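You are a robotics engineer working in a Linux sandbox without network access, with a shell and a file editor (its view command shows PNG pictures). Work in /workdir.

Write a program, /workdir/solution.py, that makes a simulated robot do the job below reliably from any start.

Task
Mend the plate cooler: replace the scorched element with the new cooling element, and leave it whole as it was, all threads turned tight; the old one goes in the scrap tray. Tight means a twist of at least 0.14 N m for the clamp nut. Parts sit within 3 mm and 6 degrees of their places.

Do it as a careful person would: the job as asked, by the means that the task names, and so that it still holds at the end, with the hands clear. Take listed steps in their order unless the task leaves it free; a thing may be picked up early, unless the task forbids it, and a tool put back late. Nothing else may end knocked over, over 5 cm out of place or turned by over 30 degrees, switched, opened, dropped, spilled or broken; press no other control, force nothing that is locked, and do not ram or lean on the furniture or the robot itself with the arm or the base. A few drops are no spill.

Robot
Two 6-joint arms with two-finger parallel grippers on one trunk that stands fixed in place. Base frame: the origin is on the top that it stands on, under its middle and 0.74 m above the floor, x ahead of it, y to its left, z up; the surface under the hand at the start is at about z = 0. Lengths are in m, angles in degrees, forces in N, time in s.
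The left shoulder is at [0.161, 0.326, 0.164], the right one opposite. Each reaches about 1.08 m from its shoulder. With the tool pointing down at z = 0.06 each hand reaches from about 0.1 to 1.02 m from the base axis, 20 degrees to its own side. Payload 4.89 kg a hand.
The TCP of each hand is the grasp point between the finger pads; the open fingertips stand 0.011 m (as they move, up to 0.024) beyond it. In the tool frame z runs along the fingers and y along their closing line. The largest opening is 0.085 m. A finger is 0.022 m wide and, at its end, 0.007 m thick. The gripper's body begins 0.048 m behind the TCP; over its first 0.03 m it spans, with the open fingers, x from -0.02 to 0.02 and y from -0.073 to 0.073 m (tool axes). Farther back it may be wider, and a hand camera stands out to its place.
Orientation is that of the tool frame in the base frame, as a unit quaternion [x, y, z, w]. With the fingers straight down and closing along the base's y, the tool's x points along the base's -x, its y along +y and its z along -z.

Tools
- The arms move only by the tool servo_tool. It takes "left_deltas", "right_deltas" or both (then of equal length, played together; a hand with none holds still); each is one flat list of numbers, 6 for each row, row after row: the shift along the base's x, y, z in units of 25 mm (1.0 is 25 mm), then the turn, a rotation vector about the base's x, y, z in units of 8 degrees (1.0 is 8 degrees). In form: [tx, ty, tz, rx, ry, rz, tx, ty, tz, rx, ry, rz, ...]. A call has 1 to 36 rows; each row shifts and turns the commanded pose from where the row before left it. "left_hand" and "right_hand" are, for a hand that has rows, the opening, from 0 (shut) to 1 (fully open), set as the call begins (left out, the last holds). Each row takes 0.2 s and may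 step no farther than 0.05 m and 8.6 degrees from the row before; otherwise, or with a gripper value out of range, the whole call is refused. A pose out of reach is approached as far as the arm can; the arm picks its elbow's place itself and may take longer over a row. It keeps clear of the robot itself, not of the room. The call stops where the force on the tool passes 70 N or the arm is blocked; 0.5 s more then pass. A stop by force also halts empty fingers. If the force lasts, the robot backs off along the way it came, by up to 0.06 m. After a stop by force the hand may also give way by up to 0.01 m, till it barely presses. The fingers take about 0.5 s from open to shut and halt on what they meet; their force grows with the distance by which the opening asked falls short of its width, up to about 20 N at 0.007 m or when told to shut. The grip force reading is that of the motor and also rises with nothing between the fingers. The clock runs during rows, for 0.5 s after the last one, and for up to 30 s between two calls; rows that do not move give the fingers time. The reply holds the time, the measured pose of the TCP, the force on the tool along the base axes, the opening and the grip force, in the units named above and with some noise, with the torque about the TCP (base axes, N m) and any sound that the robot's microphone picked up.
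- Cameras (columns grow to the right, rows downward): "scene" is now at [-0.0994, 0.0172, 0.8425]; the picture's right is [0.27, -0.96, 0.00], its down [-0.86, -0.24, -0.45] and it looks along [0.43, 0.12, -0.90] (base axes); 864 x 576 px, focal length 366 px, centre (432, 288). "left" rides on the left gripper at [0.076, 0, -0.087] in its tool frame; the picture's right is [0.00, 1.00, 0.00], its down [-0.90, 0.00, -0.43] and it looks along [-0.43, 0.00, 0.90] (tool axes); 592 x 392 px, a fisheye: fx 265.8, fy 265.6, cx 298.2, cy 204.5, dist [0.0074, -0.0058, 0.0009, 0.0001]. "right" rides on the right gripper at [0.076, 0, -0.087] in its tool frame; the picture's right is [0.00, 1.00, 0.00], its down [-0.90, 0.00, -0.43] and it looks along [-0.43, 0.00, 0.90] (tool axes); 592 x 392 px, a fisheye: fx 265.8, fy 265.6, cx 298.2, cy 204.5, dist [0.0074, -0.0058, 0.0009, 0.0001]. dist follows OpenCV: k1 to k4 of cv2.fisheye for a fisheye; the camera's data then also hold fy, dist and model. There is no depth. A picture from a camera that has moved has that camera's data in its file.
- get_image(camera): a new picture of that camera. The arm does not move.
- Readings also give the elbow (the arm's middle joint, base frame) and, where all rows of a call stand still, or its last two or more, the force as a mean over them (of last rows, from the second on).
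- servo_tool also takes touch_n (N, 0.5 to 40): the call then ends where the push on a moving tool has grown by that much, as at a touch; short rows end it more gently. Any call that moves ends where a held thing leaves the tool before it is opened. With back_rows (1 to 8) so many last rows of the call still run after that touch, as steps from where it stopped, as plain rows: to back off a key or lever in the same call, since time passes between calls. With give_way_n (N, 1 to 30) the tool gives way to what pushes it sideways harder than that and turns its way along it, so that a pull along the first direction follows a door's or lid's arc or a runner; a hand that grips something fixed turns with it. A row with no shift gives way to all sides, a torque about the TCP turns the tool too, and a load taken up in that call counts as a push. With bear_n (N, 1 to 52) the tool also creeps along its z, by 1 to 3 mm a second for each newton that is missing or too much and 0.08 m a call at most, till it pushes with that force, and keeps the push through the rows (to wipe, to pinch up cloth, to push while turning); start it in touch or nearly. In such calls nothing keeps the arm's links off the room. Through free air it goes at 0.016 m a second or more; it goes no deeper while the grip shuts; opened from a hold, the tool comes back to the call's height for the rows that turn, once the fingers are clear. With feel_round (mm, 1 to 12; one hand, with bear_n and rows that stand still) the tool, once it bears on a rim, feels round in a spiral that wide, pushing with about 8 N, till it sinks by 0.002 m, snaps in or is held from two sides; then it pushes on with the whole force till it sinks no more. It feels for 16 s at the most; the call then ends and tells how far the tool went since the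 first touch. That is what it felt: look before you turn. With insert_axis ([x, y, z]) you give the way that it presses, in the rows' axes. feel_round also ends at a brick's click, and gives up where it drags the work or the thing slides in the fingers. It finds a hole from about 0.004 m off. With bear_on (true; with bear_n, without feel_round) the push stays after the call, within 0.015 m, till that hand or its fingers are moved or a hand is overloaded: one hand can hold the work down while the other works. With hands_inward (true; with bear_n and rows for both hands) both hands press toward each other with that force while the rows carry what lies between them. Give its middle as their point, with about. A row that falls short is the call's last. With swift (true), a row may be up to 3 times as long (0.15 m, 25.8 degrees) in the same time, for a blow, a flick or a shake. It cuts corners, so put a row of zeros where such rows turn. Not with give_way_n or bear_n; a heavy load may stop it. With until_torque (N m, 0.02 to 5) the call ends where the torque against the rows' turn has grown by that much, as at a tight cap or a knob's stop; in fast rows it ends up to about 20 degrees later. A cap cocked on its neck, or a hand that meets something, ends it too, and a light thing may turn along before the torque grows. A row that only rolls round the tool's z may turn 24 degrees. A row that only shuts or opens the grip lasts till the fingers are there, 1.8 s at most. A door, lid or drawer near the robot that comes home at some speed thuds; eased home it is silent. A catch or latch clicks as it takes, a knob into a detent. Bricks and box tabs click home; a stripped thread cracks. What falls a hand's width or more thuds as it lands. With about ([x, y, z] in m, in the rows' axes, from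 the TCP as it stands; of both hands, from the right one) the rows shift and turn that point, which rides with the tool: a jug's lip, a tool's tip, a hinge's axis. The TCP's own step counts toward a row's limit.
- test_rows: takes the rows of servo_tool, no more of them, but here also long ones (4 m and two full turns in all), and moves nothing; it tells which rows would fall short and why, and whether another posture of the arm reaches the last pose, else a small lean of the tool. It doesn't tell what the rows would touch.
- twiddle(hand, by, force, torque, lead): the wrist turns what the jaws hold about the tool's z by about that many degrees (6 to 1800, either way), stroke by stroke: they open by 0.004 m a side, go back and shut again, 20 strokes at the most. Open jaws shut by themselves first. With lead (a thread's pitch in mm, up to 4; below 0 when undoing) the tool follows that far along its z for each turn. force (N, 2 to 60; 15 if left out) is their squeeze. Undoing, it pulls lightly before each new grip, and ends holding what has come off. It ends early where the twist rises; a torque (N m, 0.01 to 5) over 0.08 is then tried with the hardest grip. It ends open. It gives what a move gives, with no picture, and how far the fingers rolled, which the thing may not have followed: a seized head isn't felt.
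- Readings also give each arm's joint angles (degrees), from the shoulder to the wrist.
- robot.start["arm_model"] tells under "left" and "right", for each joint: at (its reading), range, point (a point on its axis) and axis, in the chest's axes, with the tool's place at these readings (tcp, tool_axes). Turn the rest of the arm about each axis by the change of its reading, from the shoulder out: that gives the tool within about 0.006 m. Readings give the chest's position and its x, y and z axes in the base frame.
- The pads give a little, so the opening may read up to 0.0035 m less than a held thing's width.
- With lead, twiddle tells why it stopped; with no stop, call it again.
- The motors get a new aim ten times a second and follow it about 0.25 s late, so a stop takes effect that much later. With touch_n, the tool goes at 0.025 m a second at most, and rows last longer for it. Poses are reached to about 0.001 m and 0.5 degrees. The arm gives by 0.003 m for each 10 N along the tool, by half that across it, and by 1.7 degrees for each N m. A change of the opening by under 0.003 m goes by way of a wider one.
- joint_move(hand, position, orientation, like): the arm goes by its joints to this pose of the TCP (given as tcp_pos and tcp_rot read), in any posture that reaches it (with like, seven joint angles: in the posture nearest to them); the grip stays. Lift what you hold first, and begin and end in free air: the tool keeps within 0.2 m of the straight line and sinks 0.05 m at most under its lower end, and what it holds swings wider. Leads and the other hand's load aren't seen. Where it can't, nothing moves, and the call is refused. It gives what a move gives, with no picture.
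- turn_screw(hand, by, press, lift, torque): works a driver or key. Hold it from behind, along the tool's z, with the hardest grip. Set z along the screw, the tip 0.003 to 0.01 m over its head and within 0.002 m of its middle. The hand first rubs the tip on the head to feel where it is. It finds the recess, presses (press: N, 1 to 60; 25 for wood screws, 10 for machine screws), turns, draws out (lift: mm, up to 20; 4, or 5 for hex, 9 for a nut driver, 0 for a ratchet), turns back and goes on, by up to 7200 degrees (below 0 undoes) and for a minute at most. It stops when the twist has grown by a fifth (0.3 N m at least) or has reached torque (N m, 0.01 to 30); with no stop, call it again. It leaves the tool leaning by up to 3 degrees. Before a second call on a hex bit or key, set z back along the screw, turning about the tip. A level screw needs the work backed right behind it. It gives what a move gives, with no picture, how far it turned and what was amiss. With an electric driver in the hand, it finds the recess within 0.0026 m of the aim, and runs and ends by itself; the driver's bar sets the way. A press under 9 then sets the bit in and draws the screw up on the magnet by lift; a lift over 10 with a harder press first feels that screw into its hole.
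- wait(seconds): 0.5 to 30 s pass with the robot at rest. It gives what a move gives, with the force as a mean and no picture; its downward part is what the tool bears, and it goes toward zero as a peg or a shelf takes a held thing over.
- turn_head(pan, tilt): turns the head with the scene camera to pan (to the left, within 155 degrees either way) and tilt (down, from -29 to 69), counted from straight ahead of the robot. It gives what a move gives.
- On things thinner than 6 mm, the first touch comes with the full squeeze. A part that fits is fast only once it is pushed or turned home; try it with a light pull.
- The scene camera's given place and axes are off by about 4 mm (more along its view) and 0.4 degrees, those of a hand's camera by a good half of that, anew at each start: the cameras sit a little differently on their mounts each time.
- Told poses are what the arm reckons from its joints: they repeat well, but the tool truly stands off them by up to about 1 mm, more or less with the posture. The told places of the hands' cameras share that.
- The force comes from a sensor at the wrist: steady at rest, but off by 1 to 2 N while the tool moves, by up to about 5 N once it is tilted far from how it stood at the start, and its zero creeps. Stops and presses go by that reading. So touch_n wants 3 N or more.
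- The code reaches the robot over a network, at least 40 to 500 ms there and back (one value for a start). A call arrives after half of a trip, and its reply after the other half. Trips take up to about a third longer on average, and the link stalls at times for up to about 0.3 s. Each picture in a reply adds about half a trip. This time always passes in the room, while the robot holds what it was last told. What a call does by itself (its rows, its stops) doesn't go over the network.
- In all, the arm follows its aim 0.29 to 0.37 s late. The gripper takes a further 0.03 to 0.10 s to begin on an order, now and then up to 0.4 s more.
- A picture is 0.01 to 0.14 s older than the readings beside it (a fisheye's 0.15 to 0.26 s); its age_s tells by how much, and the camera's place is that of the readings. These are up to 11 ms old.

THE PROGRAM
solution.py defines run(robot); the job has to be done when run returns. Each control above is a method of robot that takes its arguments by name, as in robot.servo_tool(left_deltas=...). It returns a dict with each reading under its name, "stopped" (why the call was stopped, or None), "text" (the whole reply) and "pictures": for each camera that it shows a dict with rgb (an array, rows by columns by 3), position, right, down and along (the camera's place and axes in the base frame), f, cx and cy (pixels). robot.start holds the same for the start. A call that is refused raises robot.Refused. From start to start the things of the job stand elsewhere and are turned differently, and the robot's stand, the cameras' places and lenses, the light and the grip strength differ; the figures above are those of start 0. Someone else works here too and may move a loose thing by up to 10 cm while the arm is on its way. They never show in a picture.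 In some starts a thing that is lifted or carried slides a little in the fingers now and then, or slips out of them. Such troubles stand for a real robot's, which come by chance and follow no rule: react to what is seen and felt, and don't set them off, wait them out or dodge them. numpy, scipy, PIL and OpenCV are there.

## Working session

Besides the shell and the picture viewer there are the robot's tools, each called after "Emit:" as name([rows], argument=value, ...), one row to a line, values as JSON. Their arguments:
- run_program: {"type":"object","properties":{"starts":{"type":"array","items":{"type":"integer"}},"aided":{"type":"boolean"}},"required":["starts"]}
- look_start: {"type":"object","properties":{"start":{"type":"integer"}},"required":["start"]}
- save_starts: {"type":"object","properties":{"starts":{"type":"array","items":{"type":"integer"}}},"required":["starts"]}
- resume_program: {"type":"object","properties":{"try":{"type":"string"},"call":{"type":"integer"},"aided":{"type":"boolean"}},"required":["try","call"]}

Start 0 reads:
clock: 0.0
left_tcp_pos: [0.438, 0.6308, 0.3776]
left_tcp_rot: [0.0, 1.0, 0.0, 0.0]
left_wrist_force: [0.0, 0.0, 0.0]
left_wrist_torque: [0.0, 0.0, 0.0]
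left_opening: 0.0853
left_gripper_force: 0.0
left_joint angles: [-47.2, -10.7, 0.0, 95.1, 84.4, 90.0, -47.2]
left_elbow: [0.0121, 0.3571, 0.5821]
right_tcp_pos: [0.3879, 0.0203, 0.3567]
right_tcp_rot: [0.0, 1.0, 0.0, 0.0]
right_wrist_force: [0.0, 0.0, 0.0]
right_wrist_torque: [0.0, 0.0, 0.0]
right_opening: 0.0853
right_gripper_force: 0.1
right_joint angles: [39.2, 5.5, 0.0, 82.8, 88.2, 90.0, 39.2]
right_elbow: [0.087, -0.3889, 0.5869]
chest position: [0.0002, -0.0, 0.1638]
chest axes: [[1.0, 0.0, 0.0], [0.0, 1.0, 0.0], [0.0, 0.0, 1.0]]
head pan, tilt: [15.9, 63.5]
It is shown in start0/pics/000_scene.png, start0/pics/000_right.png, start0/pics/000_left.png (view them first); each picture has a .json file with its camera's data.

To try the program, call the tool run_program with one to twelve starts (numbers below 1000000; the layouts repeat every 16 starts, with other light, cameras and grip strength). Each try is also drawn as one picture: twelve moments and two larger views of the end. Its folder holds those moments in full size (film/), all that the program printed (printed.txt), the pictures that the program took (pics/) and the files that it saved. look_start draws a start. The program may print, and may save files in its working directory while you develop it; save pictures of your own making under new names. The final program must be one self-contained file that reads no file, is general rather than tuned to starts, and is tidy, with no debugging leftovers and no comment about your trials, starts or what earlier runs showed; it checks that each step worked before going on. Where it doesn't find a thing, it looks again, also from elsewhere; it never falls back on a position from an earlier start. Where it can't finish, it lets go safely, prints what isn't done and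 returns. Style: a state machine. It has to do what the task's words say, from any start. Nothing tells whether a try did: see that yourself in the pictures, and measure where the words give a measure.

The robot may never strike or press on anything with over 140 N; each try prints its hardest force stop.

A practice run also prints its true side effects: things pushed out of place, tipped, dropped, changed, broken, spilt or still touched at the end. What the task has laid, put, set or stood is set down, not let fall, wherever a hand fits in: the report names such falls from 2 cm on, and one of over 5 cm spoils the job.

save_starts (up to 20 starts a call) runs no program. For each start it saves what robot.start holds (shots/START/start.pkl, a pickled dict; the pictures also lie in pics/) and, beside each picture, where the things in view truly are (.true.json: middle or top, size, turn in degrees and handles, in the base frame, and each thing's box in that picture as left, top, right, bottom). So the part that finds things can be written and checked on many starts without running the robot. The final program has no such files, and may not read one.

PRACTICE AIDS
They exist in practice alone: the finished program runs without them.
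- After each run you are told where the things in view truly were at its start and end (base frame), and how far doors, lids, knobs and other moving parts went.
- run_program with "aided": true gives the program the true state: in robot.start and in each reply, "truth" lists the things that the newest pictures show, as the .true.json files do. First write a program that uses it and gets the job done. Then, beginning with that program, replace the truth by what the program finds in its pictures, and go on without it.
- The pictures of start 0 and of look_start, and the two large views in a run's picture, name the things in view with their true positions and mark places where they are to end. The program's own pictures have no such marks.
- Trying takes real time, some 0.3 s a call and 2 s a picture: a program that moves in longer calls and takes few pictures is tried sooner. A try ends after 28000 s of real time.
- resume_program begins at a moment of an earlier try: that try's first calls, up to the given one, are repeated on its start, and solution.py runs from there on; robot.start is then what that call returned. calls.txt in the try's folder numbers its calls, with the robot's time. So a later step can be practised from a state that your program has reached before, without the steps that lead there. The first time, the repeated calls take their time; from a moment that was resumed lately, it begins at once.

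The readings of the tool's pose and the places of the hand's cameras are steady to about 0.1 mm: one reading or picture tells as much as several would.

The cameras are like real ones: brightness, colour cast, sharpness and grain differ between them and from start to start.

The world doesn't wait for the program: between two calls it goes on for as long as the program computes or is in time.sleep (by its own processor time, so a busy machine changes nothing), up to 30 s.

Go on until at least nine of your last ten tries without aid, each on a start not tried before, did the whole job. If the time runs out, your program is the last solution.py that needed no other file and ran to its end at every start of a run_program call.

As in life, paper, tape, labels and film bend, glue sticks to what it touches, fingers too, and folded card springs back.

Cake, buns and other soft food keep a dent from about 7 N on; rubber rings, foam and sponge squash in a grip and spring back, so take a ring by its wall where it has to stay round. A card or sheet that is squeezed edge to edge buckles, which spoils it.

```bash
cd /workdir; ls -laR . | head -50; cat start0/pics/*.json; nproc; free -g; python3 -c "import numpy, scipy, cv2, PIL; print(numpy.__version__, scipy.__version__, cv2.__version__, PIL.__version__)"
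```

```text
.:
total 16
drwxr-xr-x  4 agent agent 4096 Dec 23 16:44 .
drwxr-xr-x 22 root  root  4096 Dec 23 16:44 ..
drwxr-xr-x  2 agent agent 4096 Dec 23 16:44 pics
drwxr-xr-x  3 agent agent 4096 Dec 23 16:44 start0

./pics:
total 8
drwxr-xr-x 2 agent agent 4096 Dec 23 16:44 .
drwxr-xr-x 4 agent agent 4096 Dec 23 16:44 ..

./start0:
total 12
drwxr-xr-x 3 agent agent 4096 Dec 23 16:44 .
drwxr-xr-x 4 agent agent 4096 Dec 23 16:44 ..
drwxr-xr-x 2 agent agent 4096 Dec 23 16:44 pics

./start0/pics:
total 1452
drwxr-xr-x 2 agent agent   4096 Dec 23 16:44 .
drwxr-xr-x 3 agent agent   4096 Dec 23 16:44 ..
-rw-r--r-- 1 agent agent    273 Jan  1  1970 000_left.json
-rw-r--r-- 1 agent agent 321725 Jan  1  1970 000_left.png
-rw-r--r-- 1 agent agent    273 Jan  1  1970 000_right.json
-rw-r--r-- 1 agent agent 375866 Jan  1  1970 000_right.png
-rw-r--r-- 1 agent agent    198 Jan  1  1970 000_scene.json
-rw-r--r-- 1 agent agent 764515 Jan  1  1970 000_scene.png
{"position": [0.3626, 0.6307, 0.4643], "right": [0.0006, 1.0, -0.0007], "down": [0.9028, -0.0003, 0.4301], "along": [0.4301, -0.0009, -0.9028], "f": 265.8, "cx": 298.2, "cy": 204.5, "fy": 265.6, "dist": [0.0074, -0.0058, 0.0009, 0.0001], "model": "fisheye", "age_s": 0.192}{"position": [0.3116, 0.0198, 0.4435], "right": [0.0009, 1.0, -0.0004], "down": [0.9031, -0.0006, 0.4293], "along": [0.4293, -0.0007, -0.9031], "f": 265.8, "cx": 298.2, "cy": 204.5, "fy": 265.6, "dist": [0.0074, -0.0058, 0.0009, 0.0001], "model": "fisheye", "age_s": 0.237}{"position": [-0.0994, 0.0172, 0.8425], "right": [0.2736, -0.9618, 0.0], "down": [-0.8612, -0.245, -0.4454], "along": [0.4284, 0.1219, -0.8953], "f": 365.5, "cx": 432.0, "cy": 288.0, "age_s": 0.043}2
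               total        used        free      shared  buff/cache   available
Mem:               3           0           3           0           0           3
Swap:              0           0           0
2.3.5 1.16.1 4.12.0 12.3.0
```

View /workdir/start0/pics/000_scene.png

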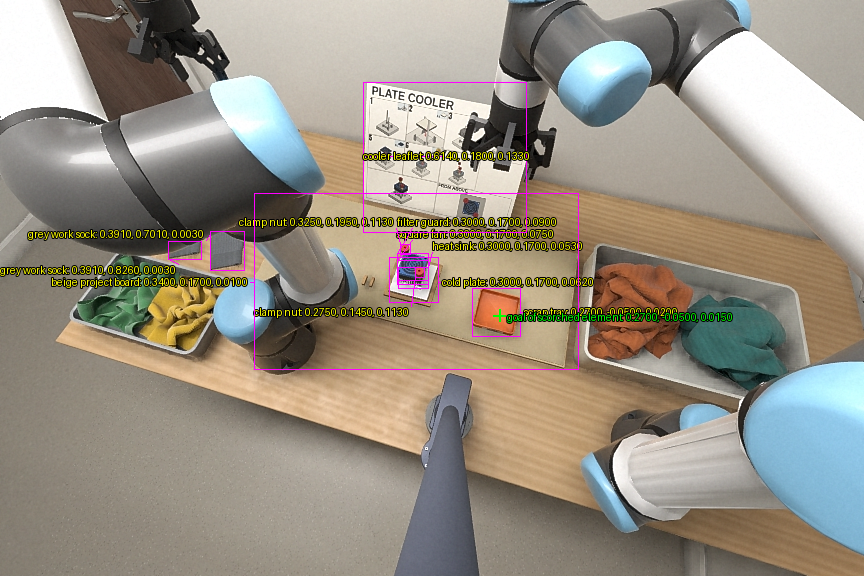

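View /workdir/start0/pics/000_right.png

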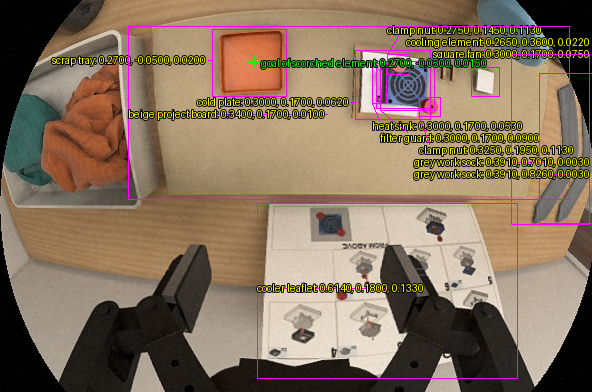

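View /workdir/start0/pics/000_left.png

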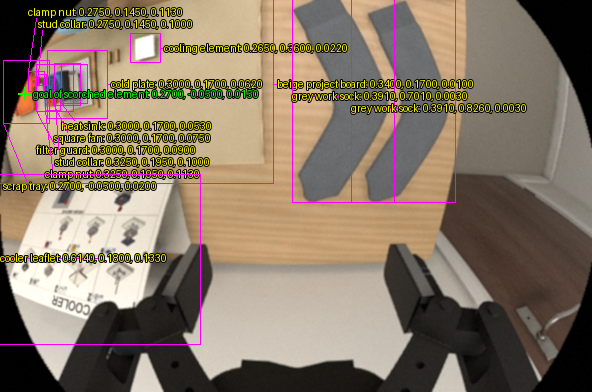

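Emit:
save_starts(starts=[0,1,2,3,4,5,6,7,8,9,10,11,12,13,14,15])

```text
shots/0: start.pkl, pics/000_scene.true.json, pics/000_right.true.json, pics/000_left.true.json
shots/1: start.pkl, pics/000_scene.true.json, pics/000_right.true.json, pics/000_left.true.json
shots/2: start.pkl, pics/000_scene.true.json, pics/000_right.true.json, pics/000_left.true.json
shots/3: start.pkl, pics/000_scene.true.json, pics/000_right.true.json, pics/000_left.true.json
shots/4: start.pkl, pics/000_scene.true.json, pics/000_right.true.json, pics/000_left.true.json
shots/5: start.pkl, pics/000_scene.true.json, pics/000_right.true.json, pics/000_left.true.json
shots/6: start.pkl, pics/000_scene.true.json, pics/000_right.true.json, pics/000_left.true.json
shots/7: start.pkl, pics/000_scene.true.json, pics/000_right.true.json, pics/000_left.true.json
shots/8: start.pkl, pics/000_scene.true.json, pics/000_right.true.json, pics/000_left.true.json
shots/9: start.pkl, pics/000_scene.true.json, pics/000_right.true.json, pics/000_left.true.json
shots/10: start.pkl, pics/000_scene.true.json, pics/000_right.true.json, pics/000_left.true.json
shots/11: start.pkl, pics/000_scene.true.json, pics/000_right.true.json, pics/000_left.true.json
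shots/12: start.pkl, pics/000_scene.true.json, pics/000_right.true.json, pics/000_left.true.json
shots/13: start.pkl, pics/000_scene.true.json, pics/000_right.true.json, pics/000_left.true.json
shots/14: start.pkl, pics/000_scene.true.json, pics/000_right.true.json, pics/000_left.true.json
shots/15: start.pkl, pics/000_scene.true.json, pics/000_right.true.json, pics/000_left.true.json
```

```bash
cd /workdir; ls shots/0 shots/0/pics; cat shots/0/pics/000_scene.true.json; echo; cat shots/0/pics/000_left.true.json; python3 -c "
import pickle
s=pickle.load(open('shots/0/start.pkl','rb'))
for k,v in s.items():
    if k!='pictures': print(k, v)
for k,v in s['pictures'].items(): print(k, {a:(b if a!='rgb' else b.shape) for a,b in v.items()})
"
```

```text
shots/0:
pics
start.pkl

shots/0/pics:
000_left.json
000_left.png
000_left.true.json
000_right.json
000_right.png
000_right.true.json
000_scene.json
000_scene.png
000_scene.true.json
{"time_s": 0.0, "things": [{"name": "cooling element", "centre": [0.265, 0.36, 0.022], "size": [0.04, 0.04, 0.005], "yaw": -90.0, "tilt": 0, "foot_top_z": [0.02, 0.025]}, {"name": "heat sink", "centre": [0.3, 0.17, 0.053], "size": [0.059, 0.059, 0.024], "yaw": -90.0, "tilt": 0, "foot_top_z": [0.041, 0.065], "box": [398, 267, 428, 288]}, {"name": "square fan", "centre": [0.3, 0.17, 0.075], "size": [0.059, 0.059, 0.02], "yaw": -90.0, "tilt": 0, "foot_top_z": [0.065, 0.085], "box": [397, 260, 428, 284]}, {"name": "filter guard", "centre": [0.3, 0.17, 0.09], "size": [0.059, 0.059, 0.009], "yaw": -90.0, "tilt": 0, "foot_top_z": [0.085, 0.094], "box": [397, 253, 428, 280]}, {"name": "stud collar", "centre": [0.325, 0.195, 0.1], "size": [0.013, 0.013, 0.011], "yaw": -90.0, "tilt": 0, "foot_top_z": [0.094, 0.105]}, {"name": "stud collar", "centre": [0.275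, 0.145, 0.1], "size": [0.013, 0.013, 0.011], "yaw": -90.0, "tilt": 0, "foot_top_z": [0.094, 0.105]}, {"name": "clamp nut", "centre": [0.325, 0.195, 0.113], "size": [0.021, 0.021, 0.015], "yaw": -90.0, "tilt": 0, "foot_top_z": [0.105, 0.12], "box": [400, 244, 410, 254]}, {"name": "clamp nut", "centre": [0.275, 0.145, 0.113], "size": [0.021, 0.021, 0.015], "yaw": -90.0, "tilt": 0, "foot_top_z": [0.105, 0.12], "box": [415, 267, 424, 277]}, {"name": "scrap tray", "top": [0.27, -0.05, 0.015], "size": [0.09, 0.09], "yaw": 90.0}, {"name": "scrap tray", "centre": [0.27, -0.05, 0.02], "size": [0.1, 0.1, 0.018], "yaw": -90.0, "tilt": 0, "foot_top_z": [0.011, 0.029], "box": [472, 288, 520, 336]}, {"name": "cold plate", "centre": [0.3, 0.17, 0.062], "size": [0.1, 0.1, 0.101], "yaw": -90.0, "tilt": 0, "foot_top_z": [0.011, 0.112], "box": [389, 257, 438, 302]}, {"name": "beige project board", "centre": [0.34, 0.17, 0.01], "size": [0.8, 0.32, 0.02], "yaw": -90.0, "tilt": 0, "foot_top_z": [0.0, 0.02], "box": [254, 193, 578, 369]}, {"name": "cooler leaflet", "centre": [0.614, 0.18, 0.133], "size": [0.42, 0.193, 0.265], "yaw": -90.0, "tilt": 0, "foot_top_z": [0.0, 0.265], "box": [363, 82, 526, 232]}, {"name": "grey work sock", "centre": [0.391, 0.701, 0.003], "corners": [[0.189, 0.693, 0.002], [0.227, 0.622, 0.005], [0.572, 0.645, 0.006], [0.564, 0.705, 0.005]], "top_z": 0.01, "own_corners": [[0.575, 0.649, 0.006], [0.391, 0.79, 0.001], [0.189, 0.693, 0.002], [0.227, 0.622, 0.005]], "lies_open": 1.0, "neck": [0.413, 0.689, 0.002], "box": [210, 231, 244, 270]}, {"name": "grey work sock", "centre": [0.391, 0.826, 0.003], "corners": [[0.189, 0.818, 0.002], [0.227, 0.747, 0.005], [0.572, 0.77, 0.006], [0.564, 0.83, 0.005]], "top_z": 0.01, "own_corners": [[0.575, 0.774, 0.006], [0.391, 0.915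, 0.001], [0.189, 0.818, 0.002], [0.227, 0.747, 0.005]], "lies_open": 1.0, "neck": [0.413, 0.814, 0.002], "box": [168, 241, 201, 259]}]}
{"time_s": 0.0, "things": [{"name": "cooling element", "centre": [0.265, 0.36, 0.022], "size": [0.04, 0.04, 0.005], "yaw": -90.0, "tilt": 0, "foot_top_z": [0.02, 0.025], "box": [130, 33, 160, 62]}, {"name": "heat sink", "centre": [0.3, 0.17, 0.053], "size": [0.059, 0.059, 0.024], "yaw": -90.0, "tilt": 0, "foot_top_z": [0.041, 0.065], "box": [61, 64, 87, 103]}, {"name": "square fan", "centre": [0.3, 0.17, 0.075], "size": [0.059, 0.059, 0.02], "yaw": -90.0, "tilt": 0, "foot_top_z": [0.065, 0.085], "box": [54, 63, 80, 105]}, {"name": "filter guard", "centre": [0.3, 0.17, 0.09], "size": [0.059, 0.059, 0.009], "yaw": -90.0, "tilt": 0, "foot_top_z": [0.085, 0.094], "box": [36, 64, 73, 111]}, {"name": "stud collar", "centre": [0.325, 0.195, 0.1], "size": [0.013, 0.013, 0.011], "yaw": -90.0, "tilt": 0, "foot_top_z": [0.094, 0.105], "box": [55, 94, 63, 105]}, {"name": "stud collar", "centre": [0.275, 0.145, 0.1], "size": [0.013, 0.013, 0.011], "yaw": -90.0, "tilt": 0, "foot_top_z": [0.094, 0.105], "box": [38, 74, 46, 85]}, {"name": "clamp nut", "centre": [0.325, 0.195, 0.113], "size": [0.021, 0.021, 0.015], "yaw": -90.0, "tilt": 0, "foot_top_z": [0.105, 0.12], "box": [45, 92, 60, 110]}, {"name": "clamp nut", "centre": [0.275, 0.145, 0.113], "size": [0.021, 0.021, 0.015], "yaw": -90.0, "tilt": 0, "foot_top_z": [0.105, 0.12], "box": [28, 71, 44, 91]}, {"name": "scrap tray", "top": [0.27, -0.05, 0.015], "size": [0.09, 0.09], "yaw": 90.0}, {"name": "scrap tray", "centre": [0.27, -0.05, 0.02], "size": [0.1, 0.1, 0.018], "yaw": -90.0, "tilt": 0, "foot_top_z": [0.011, 0.029], "box": [3, 60, 49, 123]}, {"name": "cold plate", "centre": [0.3, 0.17, 0.062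], "size": [0.1, 0.1, 0.101], "yaw": -90.0, "tilt": 0, "foot_top_z": [0.011, 0.112], "box": [47, 50, 107, 118]}, {"name": "beige project board", "centre": [0.34, 0.17, 0.01], "size": [0.8, 0.32, 0.02], "yaw": -90.0, "tilt": 0, "foot_top_z": [0.0, 0.02], "box": [-3, -15, 273, 183]}, {"name": "cooler leaflet", "centre": [0.614, 0.18, 0.133], "size": [0.42, 0.193, 0.265], "yaw": -90.0, "tilt": 0, "foot_top_z": [0.0, 0.265], "box": [-1, 174, 200, 344]}, {"name": "grey work sock", "centre": [0.391, 0.701, 0.003], "corners": [[0.189, 0.693, 0.002], [0.227, 0.622, 0.005], [0.572, 0.645, 0.006], [0.564, 0.705, 0.005]], "top_z": 0.01, "own_corners": [[0.575, 0.649, 0.006], [0.391, 0.79, 0.001], [0.189, 0.693, 0.002], [0.227, 0.622, 0.005]], "lies_open": 1.0, "neck": [0.413, 0.689, 0.002], "box": [292, -10, 394, 202]}, {"name": "grey work sock", "centre": [0.391, 0.826, 0.003], "corners": [[0.189, 0.818, 0.002], [0.227, 0.747, 0.005], [0.572, 0.77, 0.006], [0.564, 0.83, 0.005]], "top_z": 0.01, "own_corners": [[0.575, 0.774, 0.006], [0.391, 0.915, 0.001], [0.189, 0.818, 0.002], [0.227, 0.747, 0.005]], "lies_open": 1.0, "neck": [0.413, 0.814, 0.002], "box": [351, -8, 455, 202]}]}stopped None
text clock: 0.0
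left_tcp_pos: [0.438, 0.6308, 0.3776]
left_tcp_rot: [0.0, 1.0, 0.0, 0.0]
left_wrist_force: [0.0, 0.0, 0.0]
left_wrist_torque: [0.0, 0.0, 0.0]
left_opening: 0.0853
left_gripper_force: 0.0
left_joint angles: [-47.2, -10.7, 0.0, 95.1, 84.4, 90.0, -47.2]
left_elbow: [0.0121, 0.3571, 0.5821]
right_tcp_pos: [0.3879, 0.0203, 0.3567]
right_tcp_rot: [0.0, 1.0, 0.0, 0.0]
right_wrist_force: [0.0, 0.0, 0.0]
right_wrist_torque: [0.0, 0.0, 0.0]
right_opening: 0.0853
right_gripper_force: 0.1
right_joint angles: [39.2, 5.5, 0.0, 82.8, 88.2, 90.0, 39.2]
right_elbow: [0.087, -0.3889, 0.5869]
chest position: [0.0002, -0.0, 0.1638]
chest axes: [[1.0, 0.0, 0.0], [0.0, 1.0, 0.0], [0.0, 0.0, 1.0]]
head pan, tilt: [15.9, 63.5]
clock 0.0
left_tcp_pos [0.438, 0.6308, 0.3776]
left_tcp_rot [0.0, 1.0, 0.0, 0.0]
left_wrist_force [0.0, 0.0, 0.0]
left_wrist_torque [0.0, 0.0, 0.0]
left_opening 0.0853
left_gripper_force 0.0
left_joint angles [-47.2, -10.7, 0.0, 95.1, 84.4, 90.0, -47.2]
left_elbow [0.0121, 0.3571, 0.5821]
right_tcp_pos [0.3879, 0.0203, 0.3567]
right_tcp_rot [0.0, 1.0, 0.0, 0.0]
right_wrist_force [0.0, 0.0, 0.0]
right_wrist_torque [0.0, 0.0, 0.0]
right_opening 0.0853
right_gripper_force 0.1
right_joint angles [39.2, 5.5, 0.0, 82.8, 88.2, 90.0, 39.2]
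right_elbow [0.087, -0.3889, 0.5869]
chest position [0.0002, -0.0, 0.1638]
chest axes [[1.0, 0.0, 0.0], [0.0, 1.0, 0.0], [0.0, 0.0, 1.0]]
head pan, tilt [15.9, 63.5]
arm_model {'left': {'at': [-47.21, -10.68, 0.0, 95.1, 84.43, 89.97, -47.24], 'range': [[-170.0, 170.0], [-95.0, 112.0], [0.0, 0.0], [2.0, 164.0], [-66.0, 273.0], [-170.0, 170.0], [-175.0, 175.0]], 'point': [[0.06, 0.42, 0.0], [0.1613, 0.3263, 0.0], [0.1613, 0.3263, 0.0], [0.0117, 0.3575, 0.4177], [0.2767, 0.6438, 0.4558], [0.3699, 0.5575, 0.4558], [0.4378, 0.6309, 0.3558]], 'axis': [[0.0, 0.0, -1.0], [-0.7339, 0.6793, 0.0], [0.0, 0.0, 0.0], [-0.7339, 0.6793, 0.0], [0.7339, -0.6793, 0.0], [0.6793, 0.7339, 0.0], [-0.0005, 0.0004, 1.0]], 'slides': [False, False, False, False, False, False, False], 'tcp': [0.4379, 0.6308, 0.2137], 'tool_axes': [[-1.0, 0.0004, -0.0005], [0.0004, 1.0, -0.0004], [0.0005, -0.0004, -1.0]]}, 'right': {'at': [39.18, 5.48, 0.0, 82.79, 88.23, 89.98, 39.22], 'range': [[-170.0, 170.0], [-95.0, 112.0], [0.0, 0.0], [2.0, 164.0], [-66.0, 273.0], [-170.0, 170.0], [-175.0, 175.0]], 'point': [[0.06, -0.42, 0.0], [-0.0272, -0.313, 0.0], [-0.0272, -0.313, 0.0], [0.0871, -0.3889, 0.4231], [0.3908, -0.1414, 0.4349], [0.3106, -0.043, 0.4349], [0.388, 0.0202, 0.3349]], 'axis': [[0.0, 0.0, 1.0], [-0.6317, 0.7752, 0.0], [0.0, 0.0, 0.0], [-0.6317, 0.7752, 0.0], [0.6317, -0.7752, 0.0], [-0.7752, -0.6317, 0.0007], [-0.0008, -0.0002, -1.0]], 'slides': [False, False, False, False, False, False, False], 'tcp': [0.3879, 0.0202, 0.1928], 'tool_axes': [[-1.0, 0.0008, 0.0008], [0.0008, 1.0, -0.0002], [-0.0008, -0.0002, -1.0]]}}
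scene {'position': array([-0.0994,  0.0172,  0.8425]), 'right': array([ 0.2736, -0.9618,  0.    ]), 'down': array([-0.8612, -0.245 , -0.4454]), 'along': array([ 0.4284,  0.1219, -0.8953]), 'f': 365.5, 'cx': 432.0, 'cy': 288.0, 'age_s': 0.043, 'rgb': (576, 864, 3)}
right {'position': array([0.3116, 0.0198, 0.4435]), 'right': array([ 9.e-04,  1.e+00, -4.e-04]), 'down': array([ 9.031e-01, -6.000e-04,  4.293e-01]), 'along': array([ 4.293e-01, -7.000e-04, -9.031e-01]), 'f': 265.8, 'cx': 298.2, 'cy': 204.5, 'fy': 265.6, 'dist': array([ 0.0074, -0.0058,  0.0009,  0.0001]), 'model': 'fisheye', 'age_s': 0.237, 'rgb': (392, 592, 3)}
left {'position': array([0.3626, 0.6307, 0.4643]), 'right': array([ 6.e-04,  1.e+00, -7.e-04]), 'down': array([ 9.028e-01, -3.000e-04,  4.301e-01]), 'along': array([ 4.301e-01, -9.000e-04, -9.028e-01]), 'f': 265.8, 'cx': 298.2, 'cy': 204.5, 'fy': 265.6, 'dist': array([ 0.0074, -0.0058,  0.0009,  0.0001]), 'model': 'fisheye', 'age_s': 0.192, 'rgb': (392, 592, 3)}
```

```bash
cd /workdir; cat > summ.py <<'E'
import json,pickle,numpy as np
for s in range(16):
    st=pickle.load(open(f'shots/{s}/start.pkl','rb'))
    T=json.load(open(f'shots/{s}/pics/000_scene.true.json'))['things']
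    print('---',s,'L',st['left_tcp_pos'],'R',st['right_tcp_pos'],'head',st['head pan, tilt'],'chest',st['chest position'], 'sh', st['arm_model']['left']['point'][0], st['arm_model']['right']['point'][0])
    for t in T:
        if 'centre' in t: print('   ',t['name'],t['centre'],t.get('size'),t.get('yaw'))
E
python3 summ.py | grep -v -i "sock" | head -330
```

```text
--- 0 L [0.438, 0.6308, 0.3776] R [0.3879, 0.0203, 0.3567] head [15.9, 63.5] chest [0.0002, -0.0, 0.1638] sh [0.06, 0.42, 0.0] [0.06, -0.42, 0.0]
    cooling element [0.265, 0.36, 0.022] [0.04, 0.04, 0.005] -90.0
    heat sink [0.3, 0.17, 0.053] [0.059, 0.059, 0.024] -90.0
    square fan [0.3, 0.17, 0.075] [0.059, 0.059, 0.02] -90.0
    filter guard [0.3, 0.17, 0.09] [0.059, 0.059, 0.009] -90.0
    stud collar [0.325, 0.195, 0.1] [0.013, 0.013, 0.011] -90.0
    stud collar [0.275, 0.145, 0.1] [0.013, 0.013, 0.011] -90.0
    clamp nut [0.325, 0.195, 0.113] [0.021, 0.021, 0.015] -90.0
    clamp nut [0.275, 0.145, 0.113] [0.021, 0.021, 0.015] -90.0
    scrap tray [0.27, -0.05, 0.02] [0.1, 0.1, 0.018] -90.0
    cold plate [0.3, 0.17, 0.062] [0.1, 0.1, 0.101] -90.0
    beige project board [0.34, 0.17, 0.01] [0.8, 0.32, 0.02] -90.0
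    cooler leaflet [0.614, 0.18, 0.133] [0.42, 0.193, 0.265] -90.0
--- 1 L [0.44, 0.5916, 0.3747] R [0.4746, 0.0021, 0.3839] head [26.0, 58.5] chest [-0.0001, -0.0, 0.164] sh [0.06, 0.42, 0.0] [0.06, -0.42, 0.0]
    cooling element [0.265, 0.36, 0.022] [0.04, 0.04, 0.005] -90.0
    heat sink [0.3, 0.17, 0.053] [0.059, 0.059, 0.024] -90.0
    square fan [0.3, 0.17, 0.075] [0.059, 0.059, 0.02] -90.0
    filter guard [0.3, 0.17, 0.09] [0.059, 0.059, 0.009] -90.0
    stud collar [0.325, 0.195, 0.1] [0.013, 0.013, 0.011] -90.0
    stud collar [0.275, 0.145, 0.1] [0.013, 0.013, 0.011] -90.0
    clamp nut [0.325, 0.195, 0.113] [0.021, 0.021, 0.015] -90.0
    clamp nut [0.275, 0.145, 0.113] [0.021, 0.021, 0.015] -90.0
    cooler leaflet [0.622, 0.192, 0.133] [0.42, 0.193, 0.265] -90.0
    beige project board [0.34, 0.17, 0.01] [0.8, 0.32, 0.02] -90.0
    cold plate [0.3, 0.17, 0.062] [0.1, 0.1, 0.101] -90.0
--- 2 L [0.4584, 0.6445, 0.3341] R [0.5616, 0.0067, 0.3226] head [15.9, 58.7] chest [0.0001, -0.0001, 0.164] sh [0.06, 0.42, 0.0] [0.06, -0.42, 0.0]
    cooling element [0.265, 0.36, 0.022] [0.04, 0.04, 0.005] -90.0
    heat sink [0.3, 0.17, 0.053] [0.059, 0.059, 0.024] -90.0
    square fan [0.3, 0.17, 0.075] [0.059, 0.059, 0.02] -90.0
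    filter guard [0.3, 0.17, 0.09] [0.059, 0.059, 0.009] -90.0
    stud collar [0.325, 0.195, 0.1] [0.013, 0.013, 0.011] -90.0
    stud collar [0.275, 0.145, 0.1] [0.013, 0.013, 0.011] -90.0
    clamp nut [0.325, 0.195, 0.113] [0.021, 0.021, 0.015] -90.0
    clamp nut [0.275, 0.145, 0.113] [0.021, 0.021, 0.015] -90.0
    cooler leaflet [0.617, 0.158, 0.133] [0.42, 0.193, 0.265] -91.0
    beige project board [0.34, 0.17, 0.01] [0.8, 0.32, 0.02] -90.0
    scrap tray [0.27, -0.05, 0.02] [0.1, 0.1, 0.018] -90.0
    cold plate [0.3, 0.17, 0.062] [0.1, 0.1, 0.101] -90.0
--- 3 L [0.5081, 0.5142, 0.3689] R [0.4747, -0.0154, 0.3881] head [16.5, 63.6] chest [-0.0, -0.0001, 0.164] sh [0.06, 0.42, 0.0] [0.06, -0.42, 0.0]
    cooling element [0.265, 0.31, 0.022] [0.04, 0.04, 0.005] -90.0
    heat sink [0.3, 0.12, 0.053] [0.059, 0.059, 0.024] -90.0
    square fan [0.3, 0.12, 0.075] [0.059, 0.059, 0.02] -90.0
    filter guard [0.3, 0.12, 0.09] [0.059, 0.059, 0.009] -90.0
    stud collar [0.325, 0.145, 0.1] [0.013, 0.013, 0.011] -90.0
    stud collar [0.275, 0.095, 0.1] [0.013, 0.013, 0.011] -90.0
    clamp nut [0.325, 0.145, 0.113] [0.021, 0.021, 0.015] -90.0
    clamp nut [0.275, 0.095, 0.113] [0.021, 0.021, 0.015] -90.0
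    cooler leaflet [0.615, 0.12, 0.133] [0.42, 0.193, 0.265] -90.0
    beige project board [0.34, 0.12, 0.01] [0.8, 0.32, 0.02] -90.0
    cold plate [0.3, 0.12, 0.062] [0.1, 0.1, 0.101] -90.0
    scrap tray [0.27, -0.1, 0.02] [0.1, 0.1, 0.018] -90.0
--- 4 L [0.4038, 0.5209, 0.3546] R [0.5604, 0.0289, 0.3206] head [11.0, 61.4] chest [0.0001, 0.0, 0.164] sh [0.06, 0.42, 0.0] [0.06, -0.42, 0.0]
    cooling element [0.265, 0.36, 0.022] [0.04, 0.04, 0.005] -90.0
    heat sink [0.3, 0.17, 0.053] [0.059, 0.059, 0.024] -90.0
    square fan [0.3, 0.17, 0.075] [0.059, 0.059, 0.02] -90.0
    filter guard [0.3, 0.17, 0.09] [0.059, 0.059, 0.009] -90.0
    stud collar [0.325, 0.195, 0.1] [0.013, 0.013, 0.011] -90.0
    stud collar [0.275, 0.145, 0.1] [0.013, 0.013, 0.011] -90.0
    clamp nut [0.325, 0.195, 0.113] [0.021, 0.021, 0.015] -90.0
    clamp nut [0.275, 0.145, 0.113] [0.021, 0.021, 0.015] -90.0
    cooler leaflet [0.613, 0.158, 0.133] [0.42, 0.193, 0.265] -90.0
    beige project board [0.34, 0.17, 0.01] [0.8, 0.32, 0.02] -90.0
    cold plate [0.3, 0.17, 0.062] [0.1, 0.1, 0.101] -90.0
    scrap tray [0.27, -0.05, 0.02] [0.1, 0.1, 0.018] -90.0
--- 5 L [0.4934, 0.5003, 0.3626] R [0.5128, -0.282, 0.2717] head [5.7, 66.2] chest [-0.0, 0.0001, 0.1639] sh [0.06, 0.42, 0.0] [0.06, -0.42, 0.0]
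    cooling element [0.215, 0.31, 0.022] [0.04, 0.04, 0.005] -90.0
    heat sink [0.25, 0.12, 0.053] [0.059, 0.059, 0.024] -90.0
    square fan [0.25, 0.12, 0.075] [0.059, 0.059, 0.02] -90.0
    filter guard [0.25, 0.12, 0.09] [0.059, 0.059, 0.009] -90.0
    stud collar [0.275, 0.145, 0.1] [0.013, 0.013, 0.011] -90.0
    stud collar [0.225, 0.095, 0.1] [0.013, 0.013, 0.011] -90.0
    clamp nut [0.275, 0.145, 0.113] [0.021, 0.021, 0.015] -90.0
    clamp nut [0.225, 0.095, 0.113] [0.021, 0.021, 0.015] -90.0
    orange t-shirt [0.333, -0.411, 0.046] None None
    washing basket [0.308, -0.527, 0.043] [0.296, 0.456, 0.085] 178.0
    scrap tray [0.22, -0.1, 0.02] [0.1, 0.1, 0.018] -90.0
    cooler leaflet [0.565, 0.12, 0.133] [0.42, 0.193, 0.265] -90.0
--- 6 L [0.4258, 0.5757, 0.3029] R [0.3832, 0.0626, 0.3358] head [16.1, 63.9] chest [-0.0, -0.0, 0.164] sh [0.06, 0.42, 0.0] [0.06, -0.42, 0.0]
    cooling element [0.265, 0.36, 0.022] [0.04, 0.04, 0.005] -90.0
    heat sink [0.3, 0.17, 0.053] [0.059, 0.059, 0.024] -90.0
    square fan [0.3, 0.17, 0.075] [0.059, 0.059, 0.02] -90.0
    filter guard [0.3, 0.17, 0.09] [0.059, 0.059, 0.009] -90.0
    stud collar [0.325, 0.195, 0.1] [0.013, 0.013, 0.011] -90.0
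    stud collar [0.275, 0.145, 0.1] [0.013, 0.013, 0.011] -90.0
    clamp nut [0.325, 0.195, 0.113] [0.021, 0.021, 0.015] -90.0
    clamp nut [0.275, 0.145, 0.113] [0.021, 0.021, 0.015] -90.0
    cold plate [0.3, 0.17, 0.062] [0.1, 0.1, 0.101] -90.0
    beige project board [0.34, 0.17, 0.01] [0.8, 0.32, 0.02] -90.0
    cooler leaflet [0.615, 0.17, 0.133] [0.42, 0.193, 0.265] -90.0
    scrap tray [0.27, -0.05, 0.02] [0.1, 0.1, 0.018] -90.0
--- 7 L [0.4303, 0.4322, 0.2953] R [0.513, -0.2821, 0.2958] head [28.3, 65.0] chest [0.0, -0.0, 0.164] sh [0.06, 0.42, 0.0] [0.06, -0.42, 0.0]
    cooling element [0.215, 0.31, 0.022] [0.04, 0.04, 0.005] -90.0
    heat sink [0.25, 0.12, 0.053] [0.059, 0.059, 0.024] -90.0
    square fan [0.25, 0.12, 0.075] [0.059, 0.059, 0.02] -90.0
    filter guard [0.25, 0.12, 0.09] [0.059, 0.059, 0.009] -90.0
    stud collar [0.275, 0.145, 0.1] [0.013, 0.013, 0.011] -90.0
    stud collar [0.225, 0.095, 0.1] [0.013, 0.013, 0.011] -90.0
    clamp nut [0.275, 0.145, 0.113] [0.021, 0.021, 0.015] -90.0
    clamp nut [0.225, 0.095, 0.113] [0.021, 0.021, 0.015] -90.0
    orange t-shirt [0.333, -0.411, 0.046] None None
    cooler leaflet [0.565, 0.12, 0.133] [0.42, 0.193, 0.265] -90.0
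    washing basket [0.308, -0.527, 0.043] [0.296, 0.456, 0.085] 178.0
    scrap tray [0.22, -0.1, 0.02] [0.1, 0.1, 0.018] -90.0
    beige project board [0.29, 0.12, 0.01] [0.8, 0.32, 0.02] -90.0
--- 8 L [0.3415, 0.5324, 0.3767] R [0.4716, 0.0546, 0.3922] head [22.4, 64.3] chest [0.0, 0.0, 0.1639] sh [0.06, 0.42, 0.0] [0.06, -0.42, 0.0]
    cooling element [0.265, 0.36, 0.022] [0.04, 0.04, 0.005] -90.0
    heat sink [0.3, 0.17, 0.053] [0.059, 0.059, 0.024] -90.0
    square fan [0.3, 0.17, 0.075] [0.059, 0.059, 0.02] -90.0
    filter guard [0.3, 0.17, 0.09] [0.059, 0.059, 0.009] -90.0
    stud collar [0.325, 0.195, 0.1] [0.013, 0.013, 0.011] -90.0
    stud collar [0.275, 0.145, 0.1] [0.013, 0.013, 0.011] -90.0
    clamp nut [0.325, 0.195, 0.113] [0.021, 0.021, 0.015] -90.0
    clamp nut [0.275, 0.145, 0.113] [0.021, 0.021, 0.015] -90.0
    cooler leaflet [0.615, 0.17, 0.133] [0.42, 0.193, 0.265] -90.0
    beige project board [0.34, 0.17, 0.01] [0.8, 0.32, 0.02] -90.0
    cold plate [0.3, 0.17, 0.062] [0.1, 0.1, 0.101] -90.0
    scrap tray [0.27, -0.05, 0.02] [0.1, 0.1, 0.018] -90.0
--- 9 L [0.3505, 0.4864, 0.3128] R [0.3844, 0.0534, 0.3631] head [21.8, 61.0] chest [-0.0002, -0.0, 0.1641] sh [0.06, 0.42, 0.0] [0.06, -0.42, 0.0]
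    cooling element [0.265, 0.36, 0.022] [0.04, 0.04, 0.005] -90.0
    heat sink [0.3, 0.17, 0.053] [0.059, 0.059, 0.024] -90.0
    square fan [0.3, 0.17, 0.075] [0.059, 0.059, 0.02] -90.0
    filter guard [0.3, 0.17, 0.09] [0.059, 0.059, 0.009] -90.0
    stud collar [0.325, 0.195, 0.1] [0.013, 0.013, 0.011] -90.0
    stud collar [0.275, 0.145, 0.1] [0.013, 0.013, 0.011] -90.0
    clamp nut [0.325, 0.195, 0.113] [0.021, 0.021, 0.015] -90.0
    clamp nut [0.275, 0.145, 0.113] [0.021, 0.021, 0.015] -90.0
    cold plate [0.3, 0.17, 0.062] [0.1, 0.1, 0.101] -90.0
    cooler leaflet [0.615, 0.17, 0.133] [0.42, 0.193, 0.265] -90.0
    beige project board [0.34, 0.17, 0.01] [0.8, 0.32, 0.02] -90.0
    scrap tray [0.27, -0.05, 0.02] [0.1, 0.1, 0.018] -90.0
    yellow duster [0.066, 0.671, 0.02] None None
--- 10 L [0.3974, 0.5357, 0.3758] R [0.388, 0.0164, 0.331] head [21.4, 62.7] chest [0.0002, 0.0, 0.1642] sh [0.06, 0.42, 0.0] [0.06, -0.42, 0.0]
    cooling element [0.265, 0.36, 0.022] [0.04, 0.04, 0.005] -90.0
    heat sink [0.3, 0.17, 0.053] [0.059, 0.059, 0.024] -90.0
    square fan [0.3, 0.17, 0.075] [0.059, 0.059, 0.02] -90.0
    filter guard [0.3, 0.17, 0.09] [0.059, 0.059, 0.009] -90.0
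    stud collar [0.325, 0.195, 0.1] [0.013, 0.013, 0.011] -90.0
    stud collar [0.275, 0.145, 0.1] [0.013, 0.013, 0.011] -90.0
    clamp nut [0.325, 0.195, 0.113] [0.021, 0.021, 0.015] -90.0
    clamp nut [0.275, 0.145, 0.113] [0.021, 0.021, 0.015] -90.0
    scrap tray [0.27, -0.05, 0.02] [0.1, 0.1, 0.018] -90.0
    cold plate [0.3, 0.17, 0.062] [0.1, 0.1, 0.101] -90.0
    beige project board [0.34, 0.17, 0.01] [0.8, 0.32, 0.02] -90.0
    cooler leaflet [0.615, 0.17, 0.133] [0.42, 0.193, 0.265] -90.0
--- 11 L [0.4076, 0.5026, 0.3424] R [0.5603, 0.0229, 0.303] head [18.6, 64.2] chest [-0.0001, -0.0002, 0.164] sh [0.06, 0.42, 0.0] [0.06, -0.42, 0.0]
    cooling element [0.265, 0.36, 0.022] [0.04, 0.04, 0.005] -90.0
    heat sink [0.3, 0.17, 0.053] [0.059, 0.059, 0.024] -90.0
    square fan [0.3, 0.17, 0.075] [0.059, 0.059, 0.02] -90.0
    filter guard [0.3, 0.17, 0.09] [0.059, 0.059, 0.009] -90.0
    stud collar [0.325, 0.195, 0.1] [0.013, 0.013, 0.011] -90.0
    stud collar [0.275, 0.145, 0.1] [0.013, 0.013, 0.011] -90.0
    clamp nut [0.325, 0.195, 0.113] [0.021, 0.021, 0.015] -90.0
    clamp nut [0.275, 0.145, 0.113] [0.021, 0.021, 0.015] -90.0
    cooler leaflet [0.615, 0.17, 0.133] [0.42, 0.193, 0.265] -90.0
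    beige project board [0.34, 0.17, 0.01] [0.8, 0.32, 0.02] -90.0
    cold plate [0.3, 0.17, 0.062] [0.1, 0.1, 0.101] -90.0
    scrap tray [0.27, -0.05, 0.02] [0.1, 0.1, 0.018] -90.0
--- 12 L [0.4148, 0.4423, 0.3887] R [0.4739, 0.0256, 0.386] head [14.4, 63.7] chest [0.0001, -0.0002, 0.1641] sh [0.06, 0.42, 0.0] [0.06, -0.42, 0.0]
    cooling element [0.265, 0.36, 0.022] [0.04, 0.04, 0.005] -90.0
    heat sink [0.3, 0.17, 0.053] [0.059, 0.059, 0.024] -90.0
    square fan [0.3, 0.17, 0.075] [0.059, 0.059, 0.02] -90.0
    filter guard [0.3, 0.17, 0.09] [0.059, 0.059, 0.009] -90.0
    stud collar [0.275, 0.145, 0.1] [0.013, 0.013, 0.011] -90.0
    clamp nut [0.325, 0.195, 0.113] [0.021, 0.021, 0.015] -90.0
    clamp nut [0.275, 0.145, 0.113] [0.021, 0.021, 0.015] -90.0
    cooler leaflet [0.615, 0.17, 0.133] [0.42, 0.193, 0.265] -90.0
    beige project board [0.34, 0.17, 0.01] [0.8, 0.32, 0.02] -90.0
    scrap tray [0.27, -0.05, 0.02] [0.1, 0.1, 0.018] -90.0
    cold plate [0.3, 0.17, 0.062] [0.1, 0.1, 0.101] -90.0
--- 13 L [0.4258, 0.5737, 0.3205] R [0.3883, 0.0212, 0.3745] head [38.8, 58.1] chest [0.0, 0.0002, 0.164] sh [0.06, 0.42, 0.0] [0.06, -0.42, 0.0]
    cooling element [0.265, 0.36, 0.022] [0.04, 0.04, 0.005] -90.0
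    heat sink [0.3, 0.17, 0.053] [0.059, 0.059, 0.024] -90.0
    square fan [0.3, 0.17, 0.075] [0.059, 0.059, 0.02] -90.0
    filter guard [0.3, 0.17, 0.09] [0.059, 0.059, 0.009] -90.0
    stud collar [0.325, 0.195, 0.1] [0.013, 0.013, 0.011] -90.0
    stud collar [0.275, 0.145, 0.1] [0.013, 0.013, 0.011] -90.0
    clamp nut [0.325, 0.195, 0.113] [0.021, 0.021, 0.015] -90.0
    clamp nut [0.275, 0.145, 0.113] [0.021, 0.021, 0.015] -90.0
    scrap tray [0.27, -0.05, 0.02] [0.1, 0.1, 0.018] -90.0
    cold plate [0.3, 0.17, 0.062] [0.1, 0.1, 0.101] -90.0
    cooler leaflet [0.615, 0.17, 0.133] [0.42, 0.193, 0.265] -90.0
    beige project board [0.34, 0.17, 0.01] [0.8, 0.32, 0.02] -90.0
--- 14 L [0.5184, 0.548, 0.3967] R [0.5606, 0.0237, 0.3058] head [13.9, 63.1] chest [0.0001, 0.0, 0.164] sh [0.06, 0.42, 0.0] [0.06, -0.42, 0.0]
    cooling element [0.265, 0.36, 0.022] [0.04, 0.04, 0.005] -90.0
    heat sink [0.3, 0.17, 0.053] [0.059, 0.059, 0.024] -90.0
    square fan [0.3, 0.17, 0.075] [0.059, 0.059, 0.02] -90.0
    filter guard [0.3, 0.17, 0.09] [0.059, 0.059, 0.009] -90.0
    stud collar [0.325, 0.195, 0.1] [0.013, 0.013, 0.011] -90.0
    stud collar [0.275, 0.145, 0.1] [0.013, 0.013, 0.011] -90.0
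    clamp nut [0.325, 0.195, 0.113] [0.021, 0.021, 0.015] -90.0
    clamp nut [0.275, 0.145, 0.113] [0.021, 0.021, 0.015] -90.0
    cooler leaflet [0.615, 0.17, 0.133] [0.42, 0.193, 0.265] -90.0
    beige project board [0.34, 0.17, 0.01] [0.8, 0.32, 0.02] -90.0
    cold plate [0.3, 0.17, 0.062] [0.1, 0.1, 0.101] -90.0
    scrap tray [0.27, -0.05, 0.02] [0.1, 0.1, 0.018] -90.0
--- 15 L [0.3545, 0.4939, 0.3067] R [0.3865, 0.0429, 0.3278] head [11.1, 63.7] chest [0.0001, -0.0, 0.1641] sh [0.06, 0.42, 0.0] [0.06, -0.42, 0.0]
    cooling element [0.265, 0.36, 0.022] [0.04, 0.04, 0.005] -90.0
    heat sink [0.3, 0.17, 0.053] [0.059, 0.059, 0.024] -90.0
    square fan [0.3, 0.17, 0.075] [0.059, 0.059, 0.02] -90.0
    filter guard [0.3, 0.17, 0.09] [0.059, 0.059, 0.009] -90.0
    stud collar [0.325, 0.195, 0.1] [0.013, 0.013, 0.011] -90.0
    stud collar [0.275, 0.145, 0.1] [0.013, 0.013, 0.011] -90.0
    clamp nut [0.325, 0.195, 0.113] [0.021, 0.021, 0.015] -90.0
    clamp nut [0.275, 0.145, 0.113] [0.021, 0.021, 0.015] -90.0
    cold plate [0.3, 0.17, 0.062] [0.1, 0.1, 0.101] -90.0
    scrap tray [0.27, -0.05, 0.02] [0.1, 0.1, 0.018] -90.0
    beige project board [0.34, 0.17, 0.01] [0.8, 0.32, 0.02] -90.0
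    cooler leaflet [0.615, 0.17, 0.133] [0.42, 0.193, 0.265] -90.0
    yellow duster [0.066, 0.671, 0.02] None None
```

```bash
cd /workdir; mkdir -p v; python3 -c "
from PIL import Image
for k in range(2):
    W=Image.new('RGB',(864*2,576*4))
    for i in range(8):
        W.paste(Image.open(f'shots/{k*8+i}/pics/000_scene.png'),(864*(i%2),576*(i//2)))
    W.save(f'v/scenes{k}.png')
"
```

```text
(no output)
```

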